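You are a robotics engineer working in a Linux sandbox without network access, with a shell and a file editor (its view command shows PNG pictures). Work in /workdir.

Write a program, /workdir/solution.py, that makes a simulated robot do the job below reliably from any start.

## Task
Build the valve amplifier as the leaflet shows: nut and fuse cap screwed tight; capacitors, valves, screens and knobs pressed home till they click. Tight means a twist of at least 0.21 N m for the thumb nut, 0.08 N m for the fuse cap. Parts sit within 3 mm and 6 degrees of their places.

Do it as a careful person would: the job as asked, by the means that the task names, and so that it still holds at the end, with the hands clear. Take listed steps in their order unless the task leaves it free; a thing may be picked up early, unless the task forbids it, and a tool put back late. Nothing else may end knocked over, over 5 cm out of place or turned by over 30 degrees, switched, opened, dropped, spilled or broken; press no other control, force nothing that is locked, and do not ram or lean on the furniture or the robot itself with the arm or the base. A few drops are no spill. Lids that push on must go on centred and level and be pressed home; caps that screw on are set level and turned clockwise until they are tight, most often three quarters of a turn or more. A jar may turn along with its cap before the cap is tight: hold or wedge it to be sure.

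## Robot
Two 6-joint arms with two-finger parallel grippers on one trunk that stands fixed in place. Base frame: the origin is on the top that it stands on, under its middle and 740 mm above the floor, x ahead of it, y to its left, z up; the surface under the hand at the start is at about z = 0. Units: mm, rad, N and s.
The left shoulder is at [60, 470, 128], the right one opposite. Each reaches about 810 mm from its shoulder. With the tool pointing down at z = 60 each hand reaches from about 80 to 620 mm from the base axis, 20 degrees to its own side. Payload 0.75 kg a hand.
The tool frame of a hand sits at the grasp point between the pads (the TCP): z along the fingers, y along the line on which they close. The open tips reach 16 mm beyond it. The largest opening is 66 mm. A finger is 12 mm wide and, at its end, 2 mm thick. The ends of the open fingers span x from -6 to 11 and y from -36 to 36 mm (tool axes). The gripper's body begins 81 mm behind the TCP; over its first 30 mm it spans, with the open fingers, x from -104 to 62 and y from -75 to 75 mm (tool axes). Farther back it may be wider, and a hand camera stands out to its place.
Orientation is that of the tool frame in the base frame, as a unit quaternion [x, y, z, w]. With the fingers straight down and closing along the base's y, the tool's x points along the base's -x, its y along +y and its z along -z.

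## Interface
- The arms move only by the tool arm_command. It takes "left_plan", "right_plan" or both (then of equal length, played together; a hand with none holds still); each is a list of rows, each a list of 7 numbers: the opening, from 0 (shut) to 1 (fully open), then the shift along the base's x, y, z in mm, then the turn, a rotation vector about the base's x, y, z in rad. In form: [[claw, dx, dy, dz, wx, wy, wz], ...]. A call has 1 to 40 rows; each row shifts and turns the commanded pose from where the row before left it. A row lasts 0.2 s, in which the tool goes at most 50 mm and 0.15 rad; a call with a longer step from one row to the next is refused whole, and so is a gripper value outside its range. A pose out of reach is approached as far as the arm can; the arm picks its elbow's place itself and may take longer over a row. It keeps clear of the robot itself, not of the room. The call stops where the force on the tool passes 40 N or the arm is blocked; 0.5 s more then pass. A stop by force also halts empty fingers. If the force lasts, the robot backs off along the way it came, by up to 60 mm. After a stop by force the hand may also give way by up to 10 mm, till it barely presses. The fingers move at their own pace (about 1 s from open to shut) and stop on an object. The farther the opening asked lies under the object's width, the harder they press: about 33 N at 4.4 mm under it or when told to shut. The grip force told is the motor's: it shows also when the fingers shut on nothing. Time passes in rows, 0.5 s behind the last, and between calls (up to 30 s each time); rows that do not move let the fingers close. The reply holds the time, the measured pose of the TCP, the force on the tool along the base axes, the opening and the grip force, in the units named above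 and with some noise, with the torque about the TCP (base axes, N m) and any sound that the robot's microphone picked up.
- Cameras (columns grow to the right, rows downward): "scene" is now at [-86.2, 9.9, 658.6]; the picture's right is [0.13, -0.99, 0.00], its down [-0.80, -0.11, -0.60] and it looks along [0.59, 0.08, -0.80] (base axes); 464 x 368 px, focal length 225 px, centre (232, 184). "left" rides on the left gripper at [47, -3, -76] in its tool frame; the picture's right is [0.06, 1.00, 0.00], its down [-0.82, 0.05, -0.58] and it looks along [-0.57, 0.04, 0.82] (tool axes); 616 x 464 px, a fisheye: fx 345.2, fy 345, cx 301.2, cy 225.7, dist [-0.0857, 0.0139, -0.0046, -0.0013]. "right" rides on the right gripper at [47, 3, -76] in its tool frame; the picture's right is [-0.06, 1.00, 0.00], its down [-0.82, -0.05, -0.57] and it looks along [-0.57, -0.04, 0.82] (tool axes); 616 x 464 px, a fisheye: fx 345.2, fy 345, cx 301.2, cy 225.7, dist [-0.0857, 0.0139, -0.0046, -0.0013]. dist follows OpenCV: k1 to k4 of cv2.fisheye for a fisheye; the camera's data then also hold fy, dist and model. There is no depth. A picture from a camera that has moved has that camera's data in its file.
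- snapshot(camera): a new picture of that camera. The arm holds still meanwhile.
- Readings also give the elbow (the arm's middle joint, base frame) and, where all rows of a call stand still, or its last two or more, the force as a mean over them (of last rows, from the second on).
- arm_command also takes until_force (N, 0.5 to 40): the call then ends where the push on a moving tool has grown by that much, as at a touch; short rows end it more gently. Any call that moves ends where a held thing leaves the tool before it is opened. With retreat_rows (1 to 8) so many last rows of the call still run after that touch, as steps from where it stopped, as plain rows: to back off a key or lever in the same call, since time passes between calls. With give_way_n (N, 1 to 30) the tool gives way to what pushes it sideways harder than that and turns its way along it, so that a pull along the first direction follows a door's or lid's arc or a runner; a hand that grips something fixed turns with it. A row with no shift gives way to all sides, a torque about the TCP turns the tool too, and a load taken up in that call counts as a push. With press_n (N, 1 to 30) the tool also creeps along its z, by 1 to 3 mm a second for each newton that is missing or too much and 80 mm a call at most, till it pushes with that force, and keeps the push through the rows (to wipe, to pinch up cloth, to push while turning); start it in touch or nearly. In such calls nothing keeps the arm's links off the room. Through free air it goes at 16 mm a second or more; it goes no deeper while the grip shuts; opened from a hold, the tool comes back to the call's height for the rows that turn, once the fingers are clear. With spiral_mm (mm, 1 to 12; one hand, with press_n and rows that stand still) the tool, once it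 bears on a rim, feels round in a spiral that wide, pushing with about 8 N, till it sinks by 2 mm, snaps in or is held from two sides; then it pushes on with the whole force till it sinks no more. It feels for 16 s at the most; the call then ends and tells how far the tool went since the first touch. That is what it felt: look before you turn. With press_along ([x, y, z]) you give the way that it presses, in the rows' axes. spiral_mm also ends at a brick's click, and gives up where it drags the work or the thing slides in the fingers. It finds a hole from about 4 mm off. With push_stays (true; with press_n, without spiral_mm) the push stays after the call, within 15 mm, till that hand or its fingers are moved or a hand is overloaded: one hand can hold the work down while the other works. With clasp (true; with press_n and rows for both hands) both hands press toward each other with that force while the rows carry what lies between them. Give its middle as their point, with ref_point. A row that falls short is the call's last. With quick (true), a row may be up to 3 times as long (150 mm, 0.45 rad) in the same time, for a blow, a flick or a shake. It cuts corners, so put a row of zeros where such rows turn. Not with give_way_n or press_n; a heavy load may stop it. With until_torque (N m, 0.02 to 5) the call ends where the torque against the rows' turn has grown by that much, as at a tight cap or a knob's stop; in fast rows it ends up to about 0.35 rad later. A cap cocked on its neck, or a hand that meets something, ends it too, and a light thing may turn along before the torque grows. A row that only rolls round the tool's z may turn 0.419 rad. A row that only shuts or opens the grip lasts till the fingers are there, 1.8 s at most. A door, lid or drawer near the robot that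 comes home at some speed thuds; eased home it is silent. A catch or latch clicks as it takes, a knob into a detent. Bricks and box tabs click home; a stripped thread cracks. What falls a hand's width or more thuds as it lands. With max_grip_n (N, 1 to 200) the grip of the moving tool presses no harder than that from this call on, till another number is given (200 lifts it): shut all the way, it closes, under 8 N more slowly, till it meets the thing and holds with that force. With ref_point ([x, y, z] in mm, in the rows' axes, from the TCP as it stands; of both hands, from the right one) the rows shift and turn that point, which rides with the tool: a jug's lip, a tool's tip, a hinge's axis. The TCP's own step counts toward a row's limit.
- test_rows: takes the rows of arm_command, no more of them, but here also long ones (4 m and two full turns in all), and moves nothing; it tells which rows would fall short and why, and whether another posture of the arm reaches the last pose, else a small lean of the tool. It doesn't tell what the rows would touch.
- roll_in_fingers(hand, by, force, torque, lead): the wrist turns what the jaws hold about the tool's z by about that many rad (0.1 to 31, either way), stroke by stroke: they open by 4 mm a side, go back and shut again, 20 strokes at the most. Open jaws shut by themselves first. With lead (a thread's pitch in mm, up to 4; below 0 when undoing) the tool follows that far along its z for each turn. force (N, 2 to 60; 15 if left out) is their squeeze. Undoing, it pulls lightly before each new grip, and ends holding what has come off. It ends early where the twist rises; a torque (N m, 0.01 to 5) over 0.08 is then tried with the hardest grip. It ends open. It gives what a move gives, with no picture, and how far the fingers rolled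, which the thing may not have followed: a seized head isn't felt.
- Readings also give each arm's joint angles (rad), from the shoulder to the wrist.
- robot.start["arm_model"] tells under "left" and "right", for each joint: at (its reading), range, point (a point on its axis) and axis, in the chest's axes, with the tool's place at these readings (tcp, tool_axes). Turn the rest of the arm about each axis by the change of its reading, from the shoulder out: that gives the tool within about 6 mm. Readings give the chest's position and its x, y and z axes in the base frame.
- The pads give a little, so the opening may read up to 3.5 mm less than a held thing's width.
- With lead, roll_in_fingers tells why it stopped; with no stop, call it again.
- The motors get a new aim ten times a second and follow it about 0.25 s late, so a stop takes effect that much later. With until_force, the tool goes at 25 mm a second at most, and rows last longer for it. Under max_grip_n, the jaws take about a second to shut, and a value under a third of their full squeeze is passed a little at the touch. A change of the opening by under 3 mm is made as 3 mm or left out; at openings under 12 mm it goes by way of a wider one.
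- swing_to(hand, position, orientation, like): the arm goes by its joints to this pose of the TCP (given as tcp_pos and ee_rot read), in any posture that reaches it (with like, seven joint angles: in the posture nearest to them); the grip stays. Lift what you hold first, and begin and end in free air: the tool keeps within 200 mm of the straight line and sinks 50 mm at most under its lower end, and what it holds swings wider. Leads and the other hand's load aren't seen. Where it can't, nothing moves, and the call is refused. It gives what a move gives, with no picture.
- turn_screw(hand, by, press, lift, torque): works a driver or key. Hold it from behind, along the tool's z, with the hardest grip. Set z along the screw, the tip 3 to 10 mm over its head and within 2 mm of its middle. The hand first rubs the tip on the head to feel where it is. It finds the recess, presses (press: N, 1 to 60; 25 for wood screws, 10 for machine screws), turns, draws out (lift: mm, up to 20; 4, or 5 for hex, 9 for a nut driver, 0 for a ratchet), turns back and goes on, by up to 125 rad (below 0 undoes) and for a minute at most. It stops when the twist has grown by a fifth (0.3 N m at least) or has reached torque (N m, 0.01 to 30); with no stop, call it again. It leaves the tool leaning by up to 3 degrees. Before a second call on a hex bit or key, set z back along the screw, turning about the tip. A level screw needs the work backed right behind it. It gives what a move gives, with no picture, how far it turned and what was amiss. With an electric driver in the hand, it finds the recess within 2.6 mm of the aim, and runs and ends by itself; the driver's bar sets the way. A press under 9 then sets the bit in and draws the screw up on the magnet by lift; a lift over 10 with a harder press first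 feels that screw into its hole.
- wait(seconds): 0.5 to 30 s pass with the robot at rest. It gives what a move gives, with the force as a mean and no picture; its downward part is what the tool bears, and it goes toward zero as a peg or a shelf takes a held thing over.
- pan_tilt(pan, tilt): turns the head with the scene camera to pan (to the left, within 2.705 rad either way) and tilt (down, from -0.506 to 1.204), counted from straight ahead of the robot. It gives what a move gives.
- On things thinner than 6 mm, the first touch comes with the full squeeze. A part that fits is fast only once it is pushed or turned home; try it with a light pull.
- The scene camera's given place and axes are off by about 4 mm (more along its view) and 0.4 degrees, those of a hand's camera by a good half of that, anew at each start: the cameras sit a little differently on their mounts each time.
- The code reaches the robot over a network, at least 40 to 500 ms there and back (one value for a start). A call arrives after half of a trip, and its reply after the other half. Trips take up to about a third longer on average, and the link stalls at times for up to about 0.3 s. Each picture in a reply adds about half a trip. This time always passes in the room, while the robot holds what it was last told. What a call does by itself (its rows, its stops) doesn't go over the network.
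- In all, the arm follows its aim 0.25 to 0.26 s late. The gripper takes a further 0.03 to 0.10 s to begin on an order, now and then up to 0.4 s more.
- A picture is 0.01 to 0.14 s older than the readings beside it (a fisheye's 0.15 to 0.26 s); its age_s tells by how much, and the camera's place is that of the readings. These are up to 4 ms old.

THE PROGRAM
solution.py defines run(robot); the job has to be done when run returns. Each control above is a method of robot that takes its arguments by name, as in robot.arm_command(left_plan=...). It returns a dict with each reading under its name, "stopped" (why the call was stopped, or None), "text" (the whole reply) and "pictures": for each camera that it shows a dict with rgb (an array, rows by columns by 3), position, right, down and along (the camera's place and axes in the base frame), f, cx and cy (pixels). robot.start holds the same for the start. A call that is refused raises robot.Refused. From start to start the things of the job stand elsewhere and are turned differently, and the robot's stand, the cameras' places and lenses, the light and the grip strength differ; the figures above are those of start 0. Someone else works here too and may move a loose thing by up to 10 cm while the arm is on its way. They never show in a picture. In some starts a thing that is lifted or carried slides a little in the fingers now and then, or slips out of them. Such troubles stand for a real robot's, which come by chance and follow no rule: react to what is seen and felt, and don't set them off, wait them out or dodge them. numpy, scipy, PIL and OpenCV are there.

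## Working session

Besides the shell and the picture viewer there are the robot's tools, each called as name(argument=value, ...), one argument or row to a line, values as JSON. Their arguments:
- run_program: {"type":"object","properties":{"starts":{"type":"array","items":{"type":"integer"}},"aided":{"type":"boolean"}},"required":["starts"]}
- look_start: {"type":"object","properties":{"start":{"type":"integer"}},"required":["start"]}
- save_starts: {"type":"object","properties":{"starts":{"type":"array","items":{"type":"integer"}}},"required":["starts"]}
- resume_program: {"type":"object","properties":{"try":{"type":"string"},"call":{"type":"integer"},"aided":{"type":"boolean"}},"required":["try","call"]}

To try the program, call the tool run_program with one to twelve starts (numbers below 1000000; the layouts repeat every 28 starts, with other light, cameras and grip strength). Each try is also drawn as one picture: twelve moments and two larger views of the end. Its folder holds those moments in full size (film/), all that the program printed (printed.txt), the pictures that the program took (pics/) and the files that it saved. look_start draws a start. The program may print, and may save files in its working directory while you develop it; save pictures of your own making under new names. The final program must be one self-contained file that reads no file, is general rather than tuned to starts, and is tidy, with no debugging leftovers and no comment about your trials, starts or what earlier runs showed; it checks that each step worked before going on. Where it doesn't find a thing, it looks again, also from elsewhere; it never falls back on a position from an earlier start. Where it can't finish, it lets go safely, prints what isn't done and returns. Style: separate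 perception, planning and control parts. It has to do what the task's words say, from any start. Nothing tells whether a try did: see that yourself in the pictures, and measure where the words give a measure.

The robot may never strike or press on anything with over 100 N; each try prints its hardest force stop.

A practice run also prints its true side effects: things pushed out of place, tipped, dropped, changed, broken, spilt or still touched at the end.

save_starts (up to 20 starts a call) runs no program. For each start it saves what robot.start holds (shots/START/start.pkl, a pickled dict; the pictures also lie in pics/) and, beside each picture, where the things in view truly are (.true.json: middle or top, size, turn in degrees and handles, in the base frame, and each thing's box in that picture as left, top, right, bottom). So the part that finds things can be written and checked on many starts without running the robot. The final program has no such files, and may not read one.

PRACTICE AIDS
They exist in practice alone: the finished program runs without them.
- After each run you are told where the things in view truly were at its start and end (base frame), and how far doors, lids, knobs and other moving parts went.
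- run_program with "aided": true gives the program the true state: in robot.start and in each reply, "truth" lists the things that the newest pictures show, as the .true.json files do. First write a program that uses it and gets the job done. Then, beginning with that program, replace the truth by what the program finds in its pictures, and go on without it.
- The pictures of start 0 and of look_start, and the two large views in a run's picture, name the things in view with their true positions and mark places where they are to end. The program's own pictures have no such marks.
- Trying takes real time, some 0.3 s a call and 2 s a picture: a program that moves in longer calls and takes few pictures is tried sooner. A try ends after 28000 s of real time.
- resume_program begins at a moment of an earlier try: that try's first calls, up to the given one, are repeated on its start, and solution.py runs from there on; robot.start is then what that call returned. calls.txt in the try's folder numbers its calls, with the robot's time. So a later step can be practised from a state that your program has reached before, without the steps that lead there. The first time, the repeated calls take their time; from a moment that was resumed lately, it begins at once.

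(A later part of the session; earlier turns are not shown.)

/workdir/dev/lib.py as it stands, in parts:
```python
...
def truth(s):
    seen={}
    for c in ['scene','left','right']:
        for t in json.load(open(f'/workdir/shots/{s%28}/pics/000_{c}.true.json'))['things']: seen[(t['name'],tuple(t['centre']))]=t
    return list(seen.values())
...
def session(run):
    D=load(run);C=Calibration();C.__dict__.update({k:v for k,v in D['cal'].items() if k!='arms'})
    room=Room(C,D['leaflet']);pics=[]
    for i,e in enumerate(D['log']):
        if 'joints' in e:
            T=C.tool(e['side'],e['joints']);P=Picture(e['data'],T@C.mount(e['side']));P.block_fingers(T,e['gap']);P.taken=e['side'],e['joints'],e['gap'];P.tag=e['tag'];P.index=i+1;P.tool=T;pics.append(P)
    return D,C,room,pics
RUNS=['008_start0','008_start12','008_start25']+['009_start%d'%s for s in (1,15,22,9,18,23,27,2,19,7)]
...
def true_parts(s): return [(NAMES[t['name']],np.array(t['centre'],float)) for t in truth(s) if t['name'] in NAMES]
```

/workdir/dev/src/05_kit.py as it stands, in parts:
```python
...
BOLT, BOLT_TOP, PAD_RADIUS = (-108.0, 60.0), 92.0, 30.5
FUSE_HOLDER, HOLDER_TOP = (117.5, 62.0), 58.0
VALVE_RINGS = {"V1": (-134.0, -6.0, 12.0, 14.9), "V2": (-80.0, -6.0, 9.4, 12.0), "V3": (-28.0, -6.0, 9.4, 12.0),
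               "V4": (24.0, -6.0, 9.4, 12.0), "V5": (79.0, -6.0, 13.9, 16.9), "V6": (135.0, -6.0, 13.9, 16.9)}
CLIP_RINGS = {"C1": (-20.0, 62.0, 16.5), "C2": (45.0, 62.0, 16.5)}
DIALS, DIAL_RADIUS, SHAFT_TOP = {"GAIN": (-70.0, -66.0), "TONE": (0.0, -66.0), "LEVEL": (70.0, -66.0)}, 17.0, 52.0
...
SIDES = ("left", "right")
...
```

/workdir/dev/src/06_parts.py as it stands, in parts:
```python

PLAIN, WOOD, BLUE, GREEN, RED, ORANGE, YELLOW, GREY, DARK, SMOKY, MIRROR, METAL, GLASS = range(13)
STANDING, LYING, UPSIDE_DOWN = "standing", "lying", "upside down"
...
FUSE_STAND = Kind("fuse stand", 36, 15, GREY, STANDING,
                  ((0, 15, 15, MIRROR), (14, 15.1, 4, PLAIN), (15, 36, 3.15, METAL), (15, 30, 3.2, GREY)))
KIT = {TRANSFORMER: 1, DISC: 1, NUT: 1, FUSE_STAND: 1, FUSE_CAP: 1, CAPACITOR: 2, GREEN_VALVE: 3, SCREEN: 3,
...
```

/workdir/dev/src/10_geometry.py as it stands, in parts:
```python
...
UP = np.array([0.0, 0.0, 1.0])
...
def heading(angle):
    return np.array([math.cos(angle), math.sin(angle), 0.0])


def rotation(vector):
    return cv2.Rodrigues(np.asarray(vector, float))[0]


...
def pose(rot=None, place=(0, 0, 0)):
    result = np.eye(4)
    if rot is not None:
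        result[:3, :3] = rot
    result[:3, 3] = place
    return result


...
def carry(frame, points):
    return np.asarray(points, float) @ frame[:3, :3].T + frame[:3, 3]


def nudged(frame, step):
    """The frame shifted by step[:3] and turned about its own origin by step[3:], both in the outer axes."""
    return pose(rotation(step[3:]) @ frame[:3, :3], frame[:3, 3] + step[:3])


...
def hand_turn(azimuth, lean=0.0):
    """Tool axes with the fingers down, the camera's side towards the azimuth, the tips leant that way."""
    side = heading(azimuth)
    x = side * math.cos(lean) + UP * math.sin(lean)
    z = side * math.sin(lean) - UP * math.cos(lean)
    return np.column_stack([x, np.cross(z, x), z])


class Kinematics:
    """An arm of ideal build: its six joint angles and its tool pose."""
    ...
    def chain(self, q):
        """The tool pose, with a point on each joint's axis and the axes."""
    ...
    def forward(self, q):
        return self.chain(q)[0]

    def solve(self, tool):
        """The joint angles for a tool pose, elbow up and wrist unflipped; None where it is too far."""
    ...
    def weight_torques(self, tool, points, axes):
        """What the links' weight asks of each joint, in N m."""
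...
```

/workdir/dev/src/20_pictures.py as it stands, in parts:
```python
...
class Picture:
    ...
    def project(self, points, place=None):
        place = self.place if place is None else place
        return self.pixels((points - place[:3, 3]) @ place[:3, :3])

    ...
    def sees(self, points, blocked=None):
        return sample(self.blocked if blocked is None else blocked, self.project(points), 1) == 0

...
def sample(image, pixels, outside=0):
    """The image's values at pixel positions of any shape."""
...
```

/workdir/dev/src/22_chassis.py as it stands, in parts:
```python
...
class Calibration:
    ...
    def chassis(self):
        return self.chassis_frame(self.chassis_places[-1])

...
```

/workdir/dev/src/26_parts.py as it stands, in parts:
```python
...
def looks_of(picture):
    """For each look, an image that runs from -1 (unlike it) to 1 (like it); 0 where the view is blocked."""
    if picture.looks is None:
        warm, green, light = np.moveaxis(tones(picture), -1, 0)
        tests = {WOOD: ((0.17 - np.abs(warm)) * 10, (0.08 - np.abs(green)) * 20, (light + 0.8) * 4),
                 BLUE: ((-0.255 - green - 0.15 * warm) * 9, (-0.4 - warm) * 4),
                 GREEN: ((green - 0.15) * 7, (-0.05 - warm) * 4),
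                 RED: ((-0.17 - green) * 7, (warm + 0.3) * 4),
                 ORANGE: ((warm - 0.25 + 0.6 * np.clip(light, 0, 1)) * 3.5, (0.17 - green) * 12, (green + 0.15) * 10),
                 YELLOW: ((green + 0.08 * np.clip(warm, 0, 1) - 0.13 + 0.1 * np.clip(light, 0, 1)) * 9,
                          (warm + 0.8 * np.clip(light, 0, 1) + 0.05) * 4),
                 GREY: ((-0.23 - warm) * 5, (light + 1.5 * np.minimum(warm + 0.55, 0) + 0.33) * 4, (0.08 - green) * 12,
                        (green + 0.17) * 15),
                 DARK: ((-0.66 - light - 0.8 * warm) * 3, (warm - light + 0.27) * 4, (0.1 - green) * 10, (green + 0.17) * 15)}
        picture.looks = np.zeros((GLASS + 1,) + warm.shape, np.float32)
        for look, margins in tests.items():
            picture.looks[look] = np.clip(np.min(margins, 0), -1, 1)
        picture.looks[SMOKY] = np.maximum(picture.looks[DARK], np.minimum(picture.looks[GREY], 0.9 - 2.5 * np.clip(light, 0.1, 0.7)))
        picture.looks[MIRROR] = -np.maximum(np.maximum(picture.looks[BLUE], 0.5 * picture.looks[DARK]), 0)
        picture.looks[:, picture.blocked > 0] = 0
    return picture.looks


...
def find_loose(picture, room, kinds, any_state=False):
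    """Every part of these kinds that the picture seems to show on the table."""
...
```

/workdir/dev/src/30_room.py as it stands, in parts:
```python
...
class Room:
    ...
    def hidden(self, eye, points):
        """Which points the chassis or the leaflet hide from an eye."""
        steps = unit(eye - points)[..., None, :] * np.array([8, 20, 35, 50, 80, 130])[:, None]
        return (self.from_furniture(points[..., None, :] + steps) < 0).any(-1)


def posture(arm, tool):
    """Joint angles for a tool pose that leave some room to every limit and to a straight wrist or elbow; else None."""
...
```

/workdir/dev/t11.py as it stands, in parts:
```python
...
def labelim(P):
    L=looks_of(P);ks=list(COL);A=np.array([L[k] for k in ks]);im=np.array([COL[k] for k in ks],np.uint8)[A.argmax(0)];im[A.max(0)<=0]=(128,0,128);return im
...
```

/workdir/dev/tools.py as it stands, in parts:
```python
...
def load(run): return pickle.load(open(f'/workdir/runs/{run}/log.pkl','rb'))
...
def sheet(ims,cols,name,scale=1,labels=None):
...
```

```bash
cd /workdir/dev; cat lib.py tools.py dbg.py e2.py build.py t14.py t11.py
```

```text
import build,pickle,json,time,sys
exec(compile(build.source(),'lib_src','exec'))
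from tools import sheet,load,snaps
np.set_printoptions(precision=2,suppress=True,linewidth=170)
def truth(s):
    seen={}
    for c in ['scene','left','right']:
        for t in json.load(open(f'/workdir/shots/{s%28}/pics/000_{c}.true.json'))['things']: seen[(t['name'],tuple(t['centre']))]=t
    return list(seen.values())
def given(d):
    u,_,vt=np.linalg.svd(np.array([d['right'],d['down'],d['along']]).T);return pose(u@vt,d['position'])
def session(run):
    D=load(run);C=Calibration();C.__dict__.update({k:v for k,v in D['cal'].items() if k!='arms'})
    room=Room(C,D['leaflet']);pics=[]
    for i,e in enumerate(D['log']):
        if 'joints' in e:
            T=C.tool(e['side'],e['joints']);P=Picture(e['data'],T@C.mount(e['side']));P.block_fingers(T,e['gap']);P.taken=e['side'],e['joints'],e['gap'];P.tag=e['tag'];P.index=i+1;P.tool=T;pics.append(P)
    return D,C,room,pics
RUNS=['008_start0','008_start12','008_start25']+['009_start%d'%s for s in (1,15,22,9,18,23,27,2,19,7)]
NAMES={'ring transformer':TRANSFORMER,'clamp disc':DISC,'fuse':FUSE_STAND,'thumb nut':NUT,'blue capacitor':CAPACITOR,'red rectifier valve':RED_VALVE,'large black valve':BLACK_VALVE,'small green valve':GREEN_VALVE,'valve screen':SCREEN,'red knob':RED_KNOB,'blue knob':BLUE_KNOB,'yellow knob':YELLOW_KNOB,'fuse cap':FUSE_CAP}
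def true_parts(s): return [(NAMES[t['name']],np.array(t['centre'],float)) for t in truth(s) if t['name'] in NAMES]
import numpy as np, pickle, cv2
from scipy.spatial.transform import Rotation as Rot
def load(run): return pickle.load(open(f'/workdir/runs/{run}/log.pkl','rb'))
def snaps(D,h=None):
    return [(e['h'],e['o']['pictures'][e['h']],e['last']) for e in D['log'] if e['kind']=='snap' and (e['h']==h if h else e['h']!='scene')]
def campose(p):
    R=np.array([p['right'],p['down'],p['along']]).T
    u,_,vt=np.linalg.svd(R); return u@vt,np.array(p['position'])
def proj(p,X,R=None,t=None):
    if R is None: R,t=campose(p)
    Y=(X-t)@R
    if 'dist' not in p: return np.stack([p['f']*Y[...,0]/Y[...,2]+p['cx'],p['f']*Y[...,1]/Y[...,2]+p['cy']],-1)
    r=np.hypot(Y[...,0],Y[...,1])+1e-9; th=np.arctan2(r,Y[...,2]); k=p['dist']; t2=th*th
    d=th*(1+t2*(k[0]+t2*(k[1]+t2*(k[2]+t2*k[3]))))/r
    return np.stack([p['f']*Y[...,0]*d+p['cx'],p['fy']*Y[...,1]*d+p['cy']],-1)
def sheet(ims,cols,name,scale=1,labels=None):
    ims=[cv2.resize(i,None,fx=scale,fy=scale,interpolation=cv2.INTER_CUBIC if scale>1 else cv2.INTER_AREA) if scale!=1 else i for i in ims]
    h=max(i.shape[0] for i in ims);w=max(i.shape[1] for i in ims);rows=-(-len(ims)//cols)
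    W=np.zeros((rows*h,cols*w,3),np.uint8)
    for k,i in enumerate(ims):
        if i.ndim==2: i=np.dstack([i]*3)
        W[k//cols*h:k//cols*h+i.shape[0],k%cols*w:k%cols*w+i.shape[1]]=i
        if labels: cv2.putText(W,str(labels[k]),(k%cols*w+3,k//cols*h+14),0,0.5,(255,255,0),1)
    cv2.imwrite('/workdir/v/'+name+'.png',W[...,::-1])
import pickle, time
LOG=[];_call=Rig.call;_look=Hand.look
QUIET=('_tcp_pos','_ee_rot','_ft_force','_moment','_finger_gap','_grasp_force','_joint angles','_elbow','chest ','head pan','joints allow','mean force','stops so far')
def call(self,control,**a):
    r=_call(self,control,**a)
    extra=[]
    if control!='snapshot':
        extra=[l for l in r['text'].split('\n') if l.strip() and not any(k in l for k in QUIET) and not l.startswith('t:')]
        if extra or r['stopped']: print('   [%d] %s'%(len(LOG)+1,control),r['stopped'] or '',' | '.join(extra))
    LOG.append(dict(kind=control,args=a,o={k:v for k,v in r.items() if k not in('pictures','text')},tool={h:x.tool for h,x in self.hands.items()},text=r['text'],tag=TAG[0]))
    if control=='snapshot': LOG[-1]['data']=r['pictures'][a['camera']]
    return r
def look(self):
    p=_look(self);LOG[-1].update(place=p.place,side=self.side,gap=self.gap,joints=self.joints);return p
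TAG=['']
Rig.call=call;Hand.look=look
np.set_printoptions(precision=2,suppress=True,linewidth=170)
def save(rig,**more): pickle.dump(dict(log=LOG,cal=rig.calibration.__dict__|{'arms':None},leaflet=rig.room.leaflet,**more),open('log.pkl','wb'))
def sight_chassis(rig,P,rough):
    C=rig.calibration;side,joints,_=P.taken
    c=inverse(C.chassis)@P.place
    if rough: c=search_chassis(P,c)
    c,I,f=track_chassis(P,c,P.blocked,[],(8,5,3,2),np.array([10]*3+[.1]*3))
    e=step_between(inverse(C.chassis)@P.place,c)
    print(side,'%.2f'%f,e[:3].round(1),np.degrees(e[3:]).round(1))
    if f>0.6: C.add(side,joints,c,I)
    return f>0.6
def run(robot):
    global print
    _p=print;print=lambda *a,**k:None
    rig=Rig(robot);C=rig.calibration
    for h in rig.hands.values(): h.move(h.parking)
    sc=rig.overview();C.new_chassis_place(find_chassis(sc));rig.room=room=Room(C,find_leaflet(sc,C.chassis))
    pts=room.cells[::4,::4].reshape(-1,3)+UP*10;loc=carry(inverse(room.leaflet),pts)
    pts=pts[(pts[:,0]>30)&(pts[:,0]<670)&(np.abs(loc[:,1])<540)&(room.from_furniture(pts)>12)]
    pts=pts[np.all([np.hypot(pts[:,0]-x,pts[:,1]-y)>r for x,y,r,_ in room.ROBOT_POSTS],0)]
    unseen=np.ones(len(pts),bool)
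    for h in rig.hands.values():
        tpl=Picture(robot.start['pictures'][h.side],np.eye(4));tpl.taken=h.side,h.joints,h.gap;rig.place(tpl)
        t=time.time();V=ViewPlanner(room,h.side,tpl);cover=V.coverage(pts);print('plan',len(V.postures),time.time()-t);pics=[]
        TAG[0]='cal'
        for k in range(6):
            i=V.for_calibration(h.posture)
            if i is None: print('no view');break
            h.travel(V.postures[i],rest=3);P=h.look();sight_chassis(rig,P,k<3);pics.append(P)
            if k>1: unseen&=~cover[i]
        TAG[0]='survey'
        own=(pts[:,1]-C.chassis[1,3]>-40) if h.side=='left' else pts[:,0]>0
        for k in range(10):
            g=cover[:,unseen&own].sum(1)*1.
            i=V.choose(g*(g>=6),h.posture,35)
            if i is None: break
            h.travel(V.postures[i],rest=3);P=h.look();print(g[i],end=' ');sight_chassis(rig,P,False);pics.append(P);unseen&=~cover[i]
        h.park()
        for P in pics: P.place=np.eye(4)
        m=camera_seat(pics,C.mounts[h.side]);print('seat',step_between(C.mounts[h.side],m));C.mounts[h.side]=m
        for _ in range(3): C.refit()
    print('unseen',unseen.sum(),len(pts),'t',LOG[-1]['o']['t'])
    save(rig,unseen=pts[unseen]);_p([e['o']['stopped'] for e in LOG if e['o']['stopped']],sum('short' in e['text'] or 'would' in e['text'] for e in LOG))
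import sys,glob
def source(upto=99):
    return ''.join(open(f).read() for f in sorted(glob.glob('/workdir/dev/src/*.py')) if int(f.split('/')[-1][:2])<=upto)
if __name__=='__main__':
    s=source()
    for extra in sys.argv[1:]: s+='\n\n'+open('/workdir/dev/'+extra).read()
    compile(s,'solution.py','exec');open('/workdir/solution.py','w').write(s)
from lib import *
import collections
out={}
for run in RUNS[int(sys.argv[1])::2]:
    D,C,room,pics=session(run);tp=true_parts(int(run.split('start')[1]));t=time.time()
    ch=take_stock(pics,room,{k:n+2 for k,n in KIT.items()});t=time.time()-t
    cnt=collections.Counter();msg=[];errs=[];keep=[]
    for f in ch:
        cnt[f.kind]+=1;ds=[np.linalg.norm((f.middle-c)[:2]) for k,c in tp if k is f.kind]
        if cnt[f.kind]>KIT[f.kind]: msg.append('extra %s %.2f %s'%(f.kind.name,f.fit,f.middle[:2].round()));continue
        keep.append(f)
        if ds: errs.append(min(ds))
        if (ds and min(ds)>4) or f.fit<0.4 or (f.state==LYING and f.way_round<0.1): msg.append('%s fit %.2f err %.1f way %.2f'%(f.kind.name,f.fit,min(ds or [0]),f.way_round))
    msg+=['MISSING '+k.name for k,n in KIT.items() if cnt[k]<n]
    print(run,'%.0fs err %.1f/%.1f'%(t,np.mean(errs),max(errs)),'; '.join(msg),flush=True)
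    pickle.dump([(f.kind.name,f.foot,f.axis,f.fit,f.way_round) for f in keep],open(f'stock_{run}.pkl','wb'))
from lib import *
COL={WOOD:(120,90,60),BLUE:(0,0,255),GREEN:(0,255,0),RED:(255,0,0),ORANGE:(255,128,0),YELLOW:(255,255,0),GREY:(255,255,255),DARK:(0,0,0)}
def labelim(P):
    L=looks_of(P);ks=list(COL);A=np.array([L[k] for k in ks]);im=np.array([COL[k] for k in ks],np.uint8)[A.argmax(0)];im[A.max(0)<=0]=(128,0,128);return im
if __name__=='__main__':
    ims=[]
    for run,i in (('009_start1',6),('009_start15',7),('009_start22',6),('008_start12',19),('009_start9',18),('009_start18',0)):
        D,C,room,pics=session(run);P=pics[i];t=time.time();ims+=[P.rgb,labelim(P)];print(time.time()-t)
    sheet(ims,4,'a',0.8)
```

```bash
cd /workdir/dev; cat > t16.py <<'EOF'
from lib import *
from t11 import labelim
def crops(kind,runs,per=2,size=40,out=160):
    ims=[];labs=[]
    for run in runs:
        D,C,room,pics=session(run);s=int(run.split('start')[1])
        T=[t for t in truth(s) if 'chassis' in t['name']][0];shift=C.chassis[:3,3]-np.array(T['centre']);shift[2]=0
        for k,c in true_parts(s):
            if k is not kind: continue
            c=c+shift
            good=sorted([P for P in pics if P.sees(c[None])[0] and not room.hidden(P.eye,c[None])[0]],key=lambda P:np.linalg.norm(P.eye-c))[:per]
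            for P in good:
                d=np.linalg.norm(P.eye-c);px=P.project(c);r=size*P.focal[0]/d
                M=np.array([[2*r/out,0,px[0]-r],[0,2*r/out,px[1]-r]])
                for im in (P.rgb,labelim(P)): ims.append(cv2.warpAffine(im,M,(out,out),flags=cv2.WARP_INVERSE_MAP|cv2.INTER_LINEAR))
                labs+=['%d/%d %.0f'%(s,P.index,d),'']
    return ims,labs
if __name__=='__main__':
    ims,labs=crops(FUSE_STAND,RUNS);sheet(ims,8,'a',1,labs)
EOF
OMP_NUM_THREADS=1 python3 t16.py
```

```text
(no output)
```

View /workdir/v/a.png

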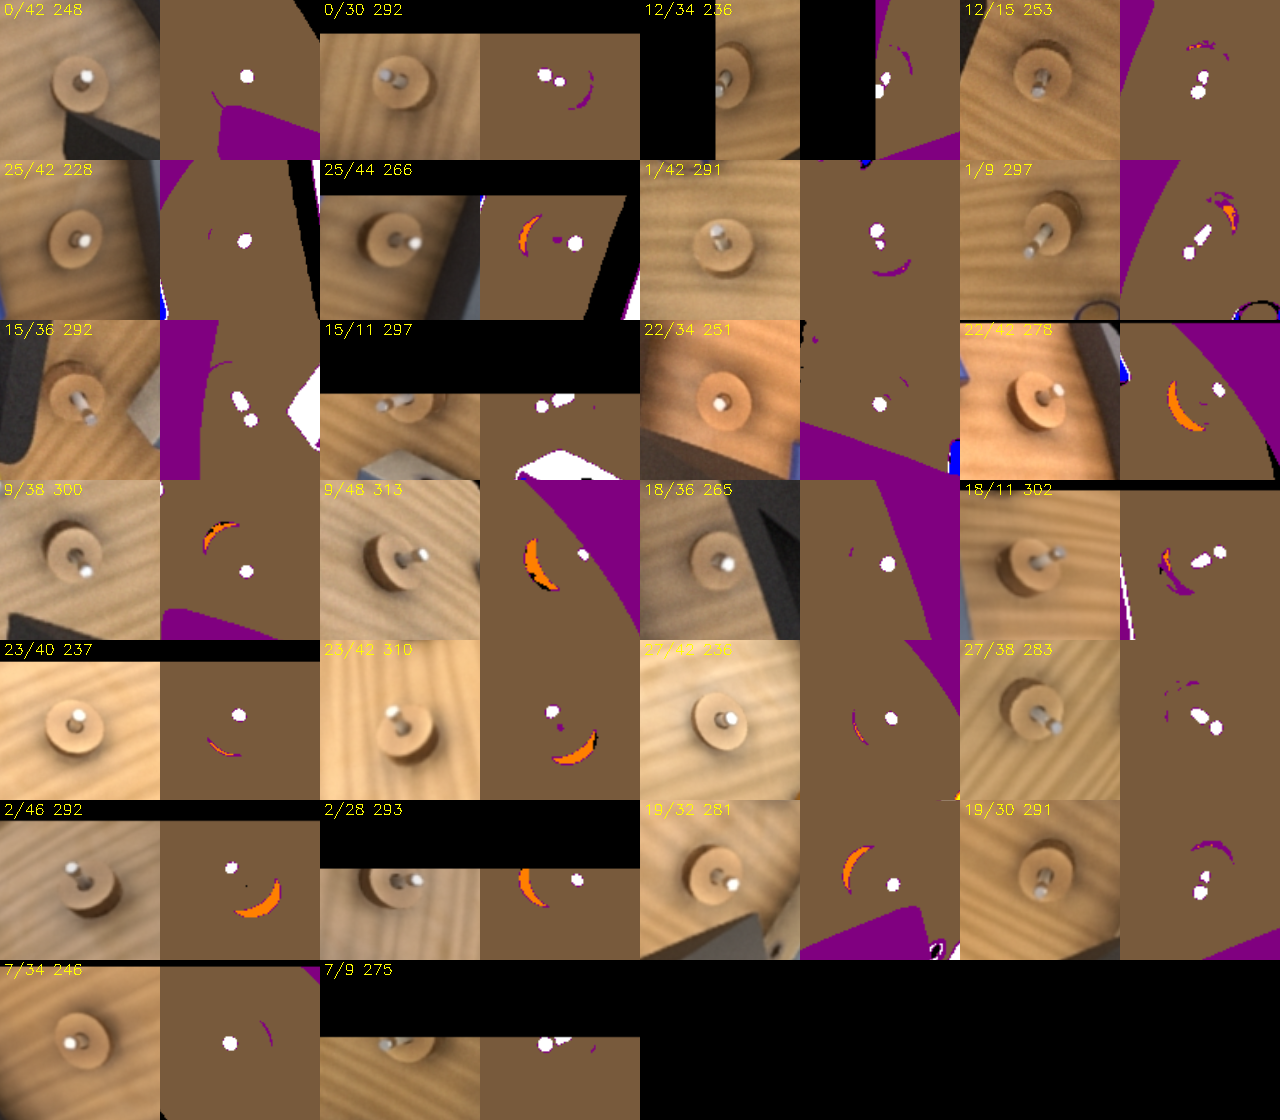

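```bash
cd /workdir/dev; cat > t17.py <<'EOF'
from t16 import *
ims,labs=crops(BLACK_VALVE,['008_start25','009_start2','009_start27','009_start9','009_start18','009_start1'],2,55,160);sheet(ims,8,'a',1,labs)
EOF
OMP_NUM_THREADS=1 python3 t17.py
```

```text
(no output)
```

View /workdir/v/a.png

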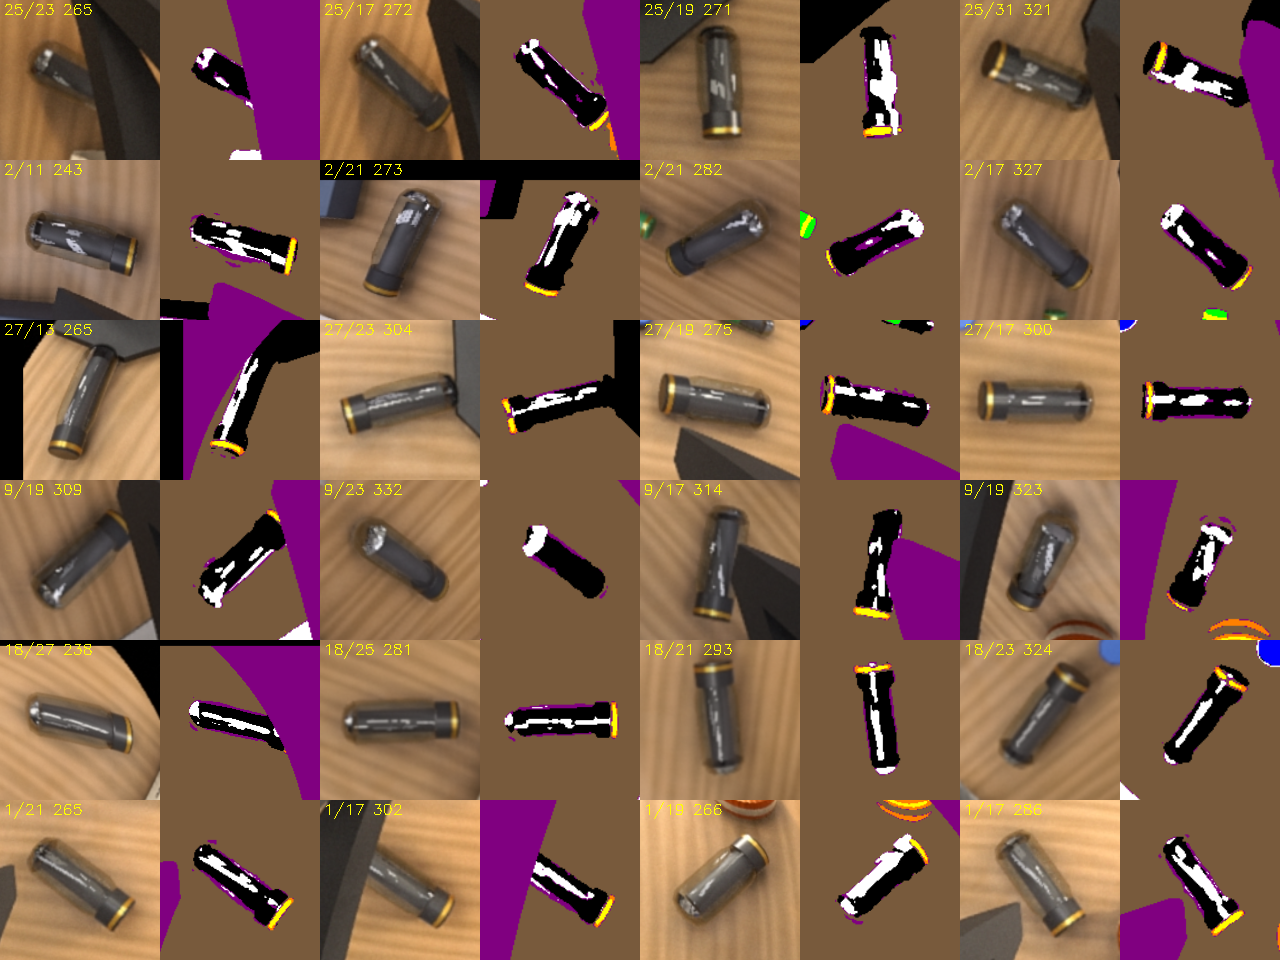

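```bash
cd /workdir/dev; cat > t17.py <<'EOF'
from t16 import *
ims,labs=crops(SCREEN,['008_start25','009_start2','009_start27','009_start9'],2,42,160);sheet(ims,8,'a',1,labs)
ims,labs=crops(CAPACITOR,['008_start25','009_start2','009_start27','009_start9'],2,42,160);sheet(ims,8,'b',1,labs)
EOF
OMP_NUM_THREADS=1 python3 t17.py
```

```text
(no output)
```

View /workdir/v/a.png

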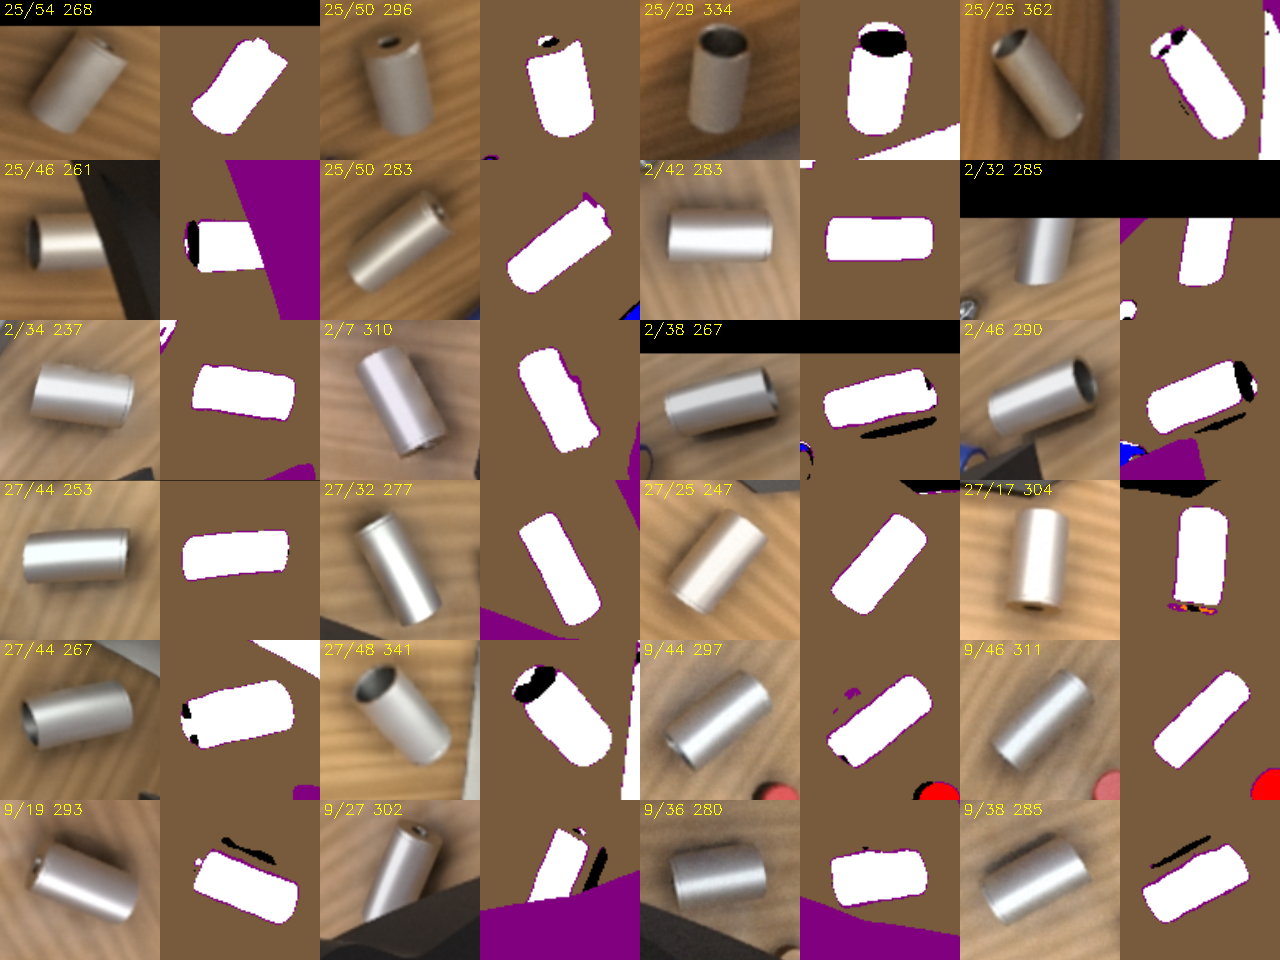

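View /workdir/v/b.png

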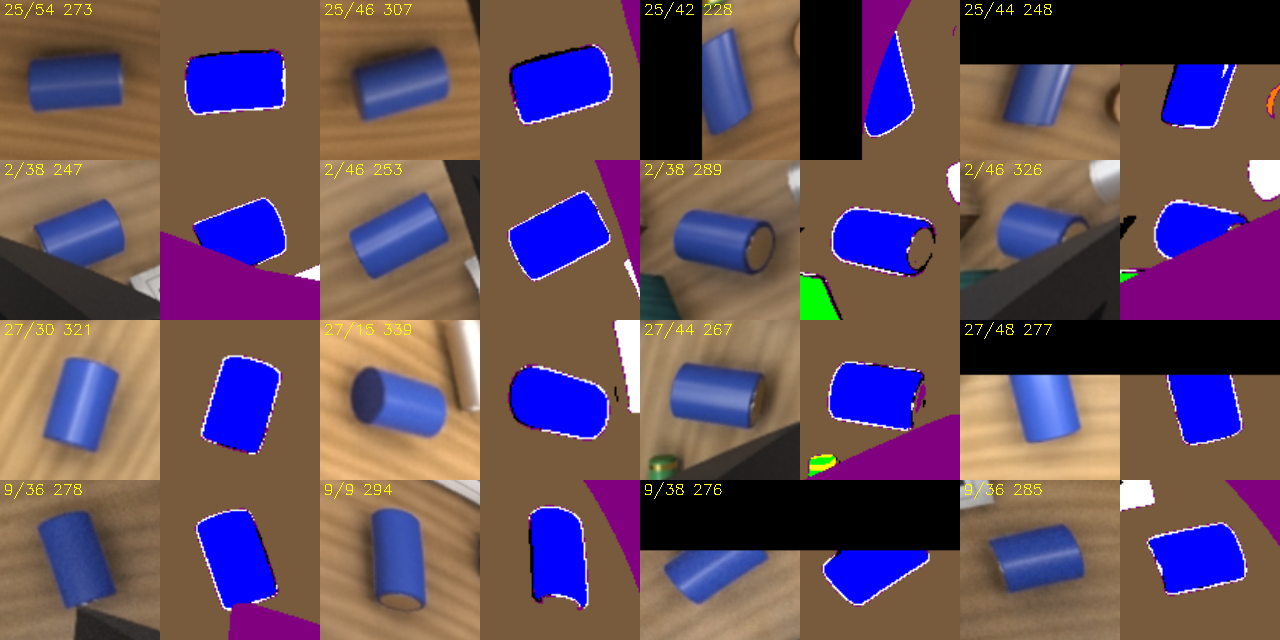

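```bash
cd /workdir/dev; cat > t18.py <<'EOF'
from lib import *
arms={s:Kinematics(s) for s in SIDES}
def need(p):
    best=99,None
    for s,a in arms.items():
        d=p-a.shoulder;az=math.atan2(d[1],d[0])
        for lean in range(0,60,2):
            if any(posture(a,pose(hand_turn(az+math.pi,-math.radians(lean)),p+UP*dz)) is not None for dz in (0,)):
                if lean<best[0]: best=lean,s[0]
                break
    return best
for s in range(28):
    T=[t for t in truth(s) if 'chassis' in t['name']][0]
    if s==0: print(T)
    F=pose(rotation(UP*math.radians(T['turn_deg'] if 'turn_deg' in T else T['yaw_deg'])),[*T['centre'][:2],0])
    pts=dict(bolt=(*BOLT,115),cap=(*FUSE_HOLDER,95),**{k:(*v[:2],100) for k,v in CLIP_RINGS.items()},**{k:(*v[:2],110) for k,v in VALVE_RINGS.items()},**{k:(*v,75) for k,v in DIALS.items()})
    out=[]
    for k,p in pts.items():
        l,h=need(carry(F,p))
        if l>0: out.append('%s:%d'%(k,l))
    print(s,np.round(T['centre'][:2]),round(math.degrees(math.atan2(F[1,0],F[0,0]))),' '.join(out))
EOF
OMP_NUM_THREADS=1 python3 t18.py
```

```text
{'name': 'amplifier chassis', 'centre': [348.0, 50.0, 46.0], 'size': [320.0, 200.0, 92.0], 'yaw': -90.0, 'tilt': 0, 'foot_top_z': [0.0, 92.0], 'box': [326, -39, 643, 215]}Traceback (most recent call last):
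  File "/workdir/dev/t18.py", line 15, in <module>
    F=pose(rotation(UP*math.radians(T['turn_deg'] if 'turn_deg' in T else T['yaw_deg'])),[*T['centre'][:2],0])
                                                                          ~^^^^^^^^^^^
KeyError: 'yaw_deg'
```

```bash
cd /workdir/dev; sed -i "s/T\['turn_deg'\] if 'turn_deg' in T else T\['yaw_deg'\]/T['yaw']/; /if s==0/d" t18.py; OMP_NUM_THREADS=1 python3 t18.py
```

```text
0 [348.  50.] -90 C2:4
1 [320.  61.] 10 
2 [296.   2.] -83 
3 [298.   0.] -90 
4 [348.  50.] -90 C2:4
5 [379.  64.] -86 C2:6
6 [346.  72.] -89 
7 [269.  96.] -177 
8 [348.  50.] -90 C2:4
9 [235.  74.] 2 
10 [291.  70.] 2 
11 [348.  50.] -90 C2:4
12 [200. 192.] 2 
13 [341.  41.] -94 
14 [348.  50.] -90 C2:4
15 [394.  44.] -90 C2:12
16 [348.  50.] -90 C2:4
17 [389.  43.] -91 C2:10
18 [228.  67.] 176 
19 [195. 196.] 0 
20 [348.  50.] -90 C2:4
21 [297. -12.] -89 
22 [298.   0.] -90 
23 [193.  60.] 101 
24 [226. 167.] 7 
25 [327. 293.] 96 
26 [298.   0.] -90 
27 [303. 144.] 176 
```

```bash
cd /workdir/dev; python3 - <<'EOF'
import re
p='src/06_parts.py';s=open(p).read()
s=s.replace("PLAIN, WOOD, BLUE, GREEN, RED, ORANGE, YELLOW, GREY, DARK, SMOKY, MIRROR, METAL, GLASS = range(13)","PLAIN, WARM, WOOD, BLUE, GREEN, RED, ORANGE, YELLOW, GREY, DARK, SMOKY, MIRROR, METAL, GLASS = range(14)")
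s=s.replace("""((0, 15, 15, MIRROR), (14, 15.1, 4, PLAIN), (15, 36, 3.15, METAL), (15, 30, 3.2, GREY)))""","""((0, 14.9, 15, PLAIN), (14, 15, 14, MIRROR), (15, 35.5, 3.2, PLAIN), (35.5, 36, 3.15, GREY)))""")
open(p,'w').write(s)
p='src/26_parts.py';s=open(p).read()
s=s.replace("""        tests = {WOOD:""","""        tests = {WARM: ((warm + 0.28) * 5,),
                 WOOD:""")
s=s.replace("""        picture.looks[SMOKY] = np.maximum(picture.looks[DARK], np.minimum(picture.looks[GREY], 0.9 - 2.5 * np.clip(light, 0.1, 0.7)))
""","""        picture.looks[SMOKY] = np.maximum(picture.looks[DARK], picture.looks[SMOKY])
""")
s=s.replace("""                 DARK: ((-0.66""","""                 SMOKY: ((-0.2 - warm) * 6, (warm + 0.74) * 8, (0.1 - green) * 12, (green + 0.19) * 15, 1.1 - 2.5 * np.clip(light, 0, 0.6)),
                 DARK: ((-0.66""")
open(p,'w').write(s)
EOF
cat > t19.py <<'EOF'
from lib import *
def rim(P,foot):
    ring=np.array([heading(a) for a in np.arange(24)*math.pi/12])
    L=np.log(P.smooth[...,0]);px=[P.project(foot+UP*15+r*ring) for r in (13,17)]
    ok=(sample(P.blocked,px[0],1)==0)&(sample(P.blocked,px[1],1)==0)
    d=(sample(L,px[0])-sample(L,px[1]))[ok]
    return np.clip(d*10,-1,1).mean() if ok.sum()>8 else 0
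for run in RUNS[:7]:
    D,C,room,pics=session(run);s=int(run.split('start')[1]);c=[c for k,c in true_parts(s) if k is FUSE_STAND][0]
    fs=[(f,P) for P in pics for f in find_loose(P,room,[FUSE_STAND])]
    good=[(f.fit,rim(P,f.foot)) for f,P in fs if np.linalg.norm((f.foot-c)[:2])<15]
    bad=sorted([(f.fit,rim(P,f.foot)) for f,P in fs if np.linalg.norm((f.foot-c)[:2])>=15],key=lambda x:-min(x))
    print(run,len(bad),'good',np.array(good).round(2).tolist()[:6],'\n   bad',np.array(bad[:5]).round(2).tolist())
EOF
OMP_NUM_THREADS=1 python3 t19.py
```

```text
008_start0 33 good [[0.69, 0.97], [0.73, 0.93], [0.45, 0.93], [0.59, 0.66], [0.63, 0.97], [0.55, 0.7]] 
   bad [[0.37, 0.44], [0.62, 0.23], [0.16, 0.3], [0.65, 0.12], [0.95, -0.16]]
008_start12 35 good [[0.5, 0.46], [0.72, 0.9], [0.82, 0.86], [0.68, 0.9], [0.7, 0.8], [0.6, 0.77]] 
   bad [[0.61, 0.0], [0.22, -0.01], [0.83, -0.08], [0.36, -0.15], [0.79, -0.22]]
008_start25 46 good [[0.4, 0.78], [0.45, 0.43], [0.81, 1.0], [0.71, 1.0], [0.65, 1.0], [0.79, 1.0]] 
   bad [[0.73, 0.41], [0.66, 0.35], [0.57, 0.14], [0.24, 0.09], [0.83, 0.09]]
009_start1 37 good [[0.8, 0.69], [0.57, 0.96], [0.53, 0.3], [0.84, 0.98], [0.49, 0.65]] 
   bad [[0.62, 0.2], [0.49, 0.02], [0.39, 0.01], [0.27, -0.01], [0.47, -0.05]]
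009_start15 51 good [[0.79, 0.97], [0.88, 0.89], [0.63, 0.87], [0.69, -0.26]] 
   bad [[0.66, 0.22], [0.29, 0.14], [0.23, 0.07], [0.61, -0.01], [0.63, -0.02]]
009_start22 54 good [[0.27, 0.89], [0.53, 0.88], [0.49, 0.7], [0.92, 0.98], [0.71, 0.96], [0.71, 0.91]] 
   bad [[0.32, 0.2], [0.69, 0.13], [0.51, 0.09], [0.84, 0.08], [0.39, 0.07]]
009_start9 30 good [[0.7, 0.91], [0.66, 0.89], [0.45, 0.6]] 
   bad [[0.89, 0.8], [0.39, 0.21], [0.31, 0.12], [0.56, 0.11], [0.67, 0.1]]
```

```bash
cd /workdir/dev; cat > t20.py <<'EOF'
from lib import *
import matplotlib
EOF
python3 -c "import matplotlib" 2>&1 | tail -1
cat > t20.py <<'EOF'
from lib import *
rows=[]
for run in RUNS:
    D=load(run);s=int(run.split('start')[1]);st=pickle.load(open(f'/workdir/shots/{s}/start.pkl','rb'))
    for side in SIDES:
        arm=Kinematics(side);q0=np.array(st[side+'_joint angles'])[[0,1,3,4,5,6]];aim=arm.forward(q0);R=[]
        for e in D['log']:
            pl=e['args'].get(side+'_plan')
            if not pl: continue
            qs=[arm.solve(aim)]
            for r in pl: aim=nudged(aim,np.array(r[1:]));qs.append(arm.solve(aim))
            if any(q is None for q in qs): break
            qs=np.array(qs);q=np.array(e['o'][side+'_joint angles'])[[0,1,3,4,5,6]]
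            # play operator
            d=np.zeros(6)
            for dq in np.diff(qs,axis=0): d=np.clip(d+dq/0.02,-1,1)
            if np.abs(pl[-1][1:]).max()==0: R.append(np.r_[q-qs[-1],d,arm.weight_torques(*arm.chain(q)),qs[-1]])
        R=np.array(R);out=[]
        for j in range(6):
            A=np.c_[np.ones(len(R)),R[:,6+j]];x=np.linalg.lstsq(A,R[:,j],rcond=None)[0]
            out.append('%5.2f %5.2f (%.2f)'%(*np.degrees(x),np.degrees((R[:,j]-A@x).std())))
        if run in RUNS[:5]: print(run[4:],side[0],len(R),' | '.join(out))
        rows.append(R)
R=np.concatenate(rows)
for j in range(6):
    A=np.c_[np.ones(len(R)),R[:,6+j],R[:,12+j]];x=np.linalg.lstsq(A,R[:,j],rcond=None)[0];print(j,np.degrees(x),np.degrees((R[:,j]-A@x).std()).round(2))
EOF
OMP_NUM_THREADS=1 python3 t20.py
```

```text
ModuleNotFoundError: No module named 'matplotlib'
start0 l 12 -0.29 -0.12 (0.25) | -0.03 -0.06 (0.71) | -0.87 -0.45 (0.92) |  0.44 -0.41 (0.70) |  1.41 -0.41 (1.08) | -0.11 -0.55 (0.83)
start0 r 11  0.20 -0.06 (0.43) |  0.35  0.17 (0.91) | -0.64  0.48 (1.30) | -0.51 -0.07 (1.36) |  0.64 -0.01 (1.01) |  0.79  0.50 (1.28)
start12 l 12  0.05 -0.12 (0.42) |  0.46 -0.43 (0.77) | -0.31 -0.36 (0.81) | -0.22 -0.09 (0.73) |  0.52  0.07 (0.59) |  0.35  0.15 (0.48)
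start12 r 10 -0.43 -0.01 (0.49) |  0.43 -0.24 (0.84) | -1.11  0.55 (1.32) |  0.26 -0.05 (1.47) |  1.28  0.01 (1.32) | -0.22 -0.09 (1.64)
start25 l 14 -0.32 -0.03 (0.21) |  0.67 -0.31 (0.60) | -0.61 -0.15 (0.31) |  0.65 -0.30 (0.42) |  1.03 -0.24 (0.52) | -0.59 -0.18 (0.46)
start25 r 12  0.11 -0.00 (0.26) |  0.93 -0.55 (0.40) | -0.30 -0.40 (0.80) | -0.55 -0.28 (0.74) |  0.32 -0.08 (0.71) |  0.36  0.16 (0.69)
start1 l 13 -0.40  0.01 (0.37) |  0.31 -0.22 (0.93) | -0.59 -0.06 (1.57) |  0.23 -0.07 (0.66) |  0.94 -0.36 (1.19) | -0.19  0.01 (0.57)
start1 r 9 -0.17  0.25 (0.18) |  0.58 -0.88 (0.54) | -0.64 -0.77 (0.84) |  0.56 -0.36 (0.90) |  1.15 -0.37 (0.96) | -0.32 -0.05 (1.06)
start15 l 11 -0.28  0.01 (0.47) |  0.22 -0.13 (0.63) | -0.68 -0.25 (0.88) |  0.16 -0.53 (0.82) |  1.01 -0.14 (0.93) |  0.24  0.41 (0.91)
start15 r 11  0.22  0.06 (0.33) |  0.81 -0.11 (1.51) | -1.12 -0.45 (2.38) | -0.26 -0.57 (1.10) |  0.92  0.29 (1.52) |  0.51 -0.03 (1.53)
0 [-0.21 -0.03  0.  ] 0.43
1 [-1.01 -0.63  0.32] 0.74
2 [-1.9  -0.25  0.35] 1.32
3 [0.23 0.05 2.35] 0.96
4 [ 1.19 -0.01  0.81] 1.14
5 [-0.08  0.01  0.  ] 1.17
```

```bash
cd /workdir/dev; cat > t21.py <<'EOF'
from lib import *
from scipy.optimize import least_squares
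def data(run,side):
    D=load(run);s=int(run.split('start')[1]);st=pickle.load(open(f'/workdir/shots/{s}/start.pkl','rb'))
    arm=Kinematics(side);q0=np.array(st[side+'_joint angles'])[[0,1,3,4,5,6]];aim=a0=arm.forward(q0);R=[]
    for e in D['log']:
        pl=e['args'].get(side+'_plan')
        if not pl: continue
        qs=[arm.solve(aim)]
        for r in pl: aim=nudged(aim,np.array(r[1:]));qs.append(arm.solve(aim))
        if any(q is None for q in qs): break
        qs=np.array(qs);q=np.array(e['o'][side+'_joint angles'])[[0,1,3,4,5,6]]
        d=np.zeros(6)
        for dq in np.diff(qs,axis=0): d=np.clip(d+dq/0.01,-1,1)
        if np.abs(pl[-1][1:]).max()==0: R.append((aim,q,d,arm.weight_torques(*arm.chain(q))))
    return arm,a0,R
for run in RUNS[:6]:
  for side in SIDES:
    arm,a0,R=data(run,side)
    def res(x):
        out=[]
        for aim,q,d,tq in R:
            A=pose(aim[:3,:3]@rotation(x[3:6]/100),aim[:3,3]+x[:3]);qc=arm.solve(A)
            if qc is None: qc=q
            out.append(np.degrees(q-qc)-x[6:12]*d-np.r_[0,x[12:16],0]*tq)
        return np.r_[np.ravel(out),x*0.01]
    r=least_squares(res,np.zeros(16));x=r.x
    print(run[4:],side[0],x[:3].round(1),np.degrees(x[3:6]/100).round(1),'fr',x[6:12],'sag',x[12:],'res',r.fun[:-16].reshape(-1,6).std(0))
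EOF
OMP_NUM_THREADS=1 python3 t21.py
```

```text
start0 l [-0.4 -0.2  8.9] [ 0.9 -0.7  0.1] fr [-0.09 -0.44 -0.4  -0.11 -0.14 -0.16] sag [0.1  0.21 1.22 0.82] res [0.16 0.23 0.2  0.12 0.14 0.2 ]
start0 r [0.8 0.9 7.3] [-1.  -0.7 -0. ] fr [-0.05 -0.43 -0.08 -0.09 -0.02 -0.23] sag [0.12 0.26 0.76 1.72] res [0.15 0.34 0.33 0.17 0.18 0.2 ]
start12 l [-1.1  0.4  4.9] [ 0.2 -0.8 -0.1] fr [-0.12 -0.74 -0.4  -0.06 -0.13 -0.14] sag [0.18 0.12 0.76 0.73] res [0.21 0.15 0.29 0.12 0.17 0.2 ]
start12 r [ 0.4 -1.8  8.7] [-1.1 -0.6  0.1] fr [-0.   -0.58 -0.18 -0.17 -0.06 -0.15] sag [0.15 0.12 1.04 0.82] res [0.15 0.22 0.2  0.18 0.14 0.22]
start25 l [-0.7  0.6  4.1] [ 0.5 -0.7  0. ] fr [-0.05 -0.54 -0.36 -0.21 -0.21 -0.25] sag [ 0.16  0.12  0.67 -0.26] res [0.14 0.18 0.18 0.15 0.14 0.15]
start25 r [-0.4 -0.7  6.1] [-0.  -0.9 -0.1] fr [ 0.06 -0.73 -0.44 -0.07 -0.08 -0.17] sag [ 0.19  0.06  0.89 -0.53] res [0.09 0.36 0.28 0.12 0.21 0.19]
start1 l [0.2 0.6 7.5] [ 1.  -0.5  0.1] fr [ 0.03 -0.45 -0.41 -0.12 -0.15 -0.15] sag [0.12 0.18 0.92 0.5 ] res [0.19 0.28 0.26 0.14 0.21 0.22]
start1 r [-2.6 -2.7  6.9] [-0.7 -0.7  0.1] fr [-0.05 -0.65 -0.28 -0.11 -0.28 -0.11] sag [ 0.23 -0.01  0.69  0.36] res [0.15 0.26 0.38 0.21 0.15 0.21]
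start15 l [0.8 1.  7.4] [ 1.  -0.8 -0.1] fr [-0.01 -0.39 -0.28 -0.26 -0.35 -0.11] sag [ 0.12  0.15 -0.33 -0.58] res [0.09 0.26 0.37 0.21 0.13 0.2 ]
start15 r [-0.5  1.4  7.7] [-1.  -0.6  0. ] fr [-0.08 -0.66 -0.51 -0.12 -0.11 -0.2 ] sag [0.15 0.2  0.69 0.58] res [0.11 0.2  0.21 0.16 0.2  0.14]
start22 l [-1.3  2.1  7.4] [ 1.  -0.5  0.1] fr [-0.11 -0.65 -0.29 -0.12 -0.13 -0.04] sag [0.21 0.02 0.63 1.07] res [0.21 0.21 0.25 0.11 0.15 0.17]
start22 r [-1.7 -1.3  8.4] [-0.9 -0.6 -0.1] fr [-0.1  -0.59 -0.23 -0.17 -0.23 -0.21] sag [0.19 0.05 0.62 0.03] res [0.14 0.36 0.24 0.1  0.2  0.2 ]
```

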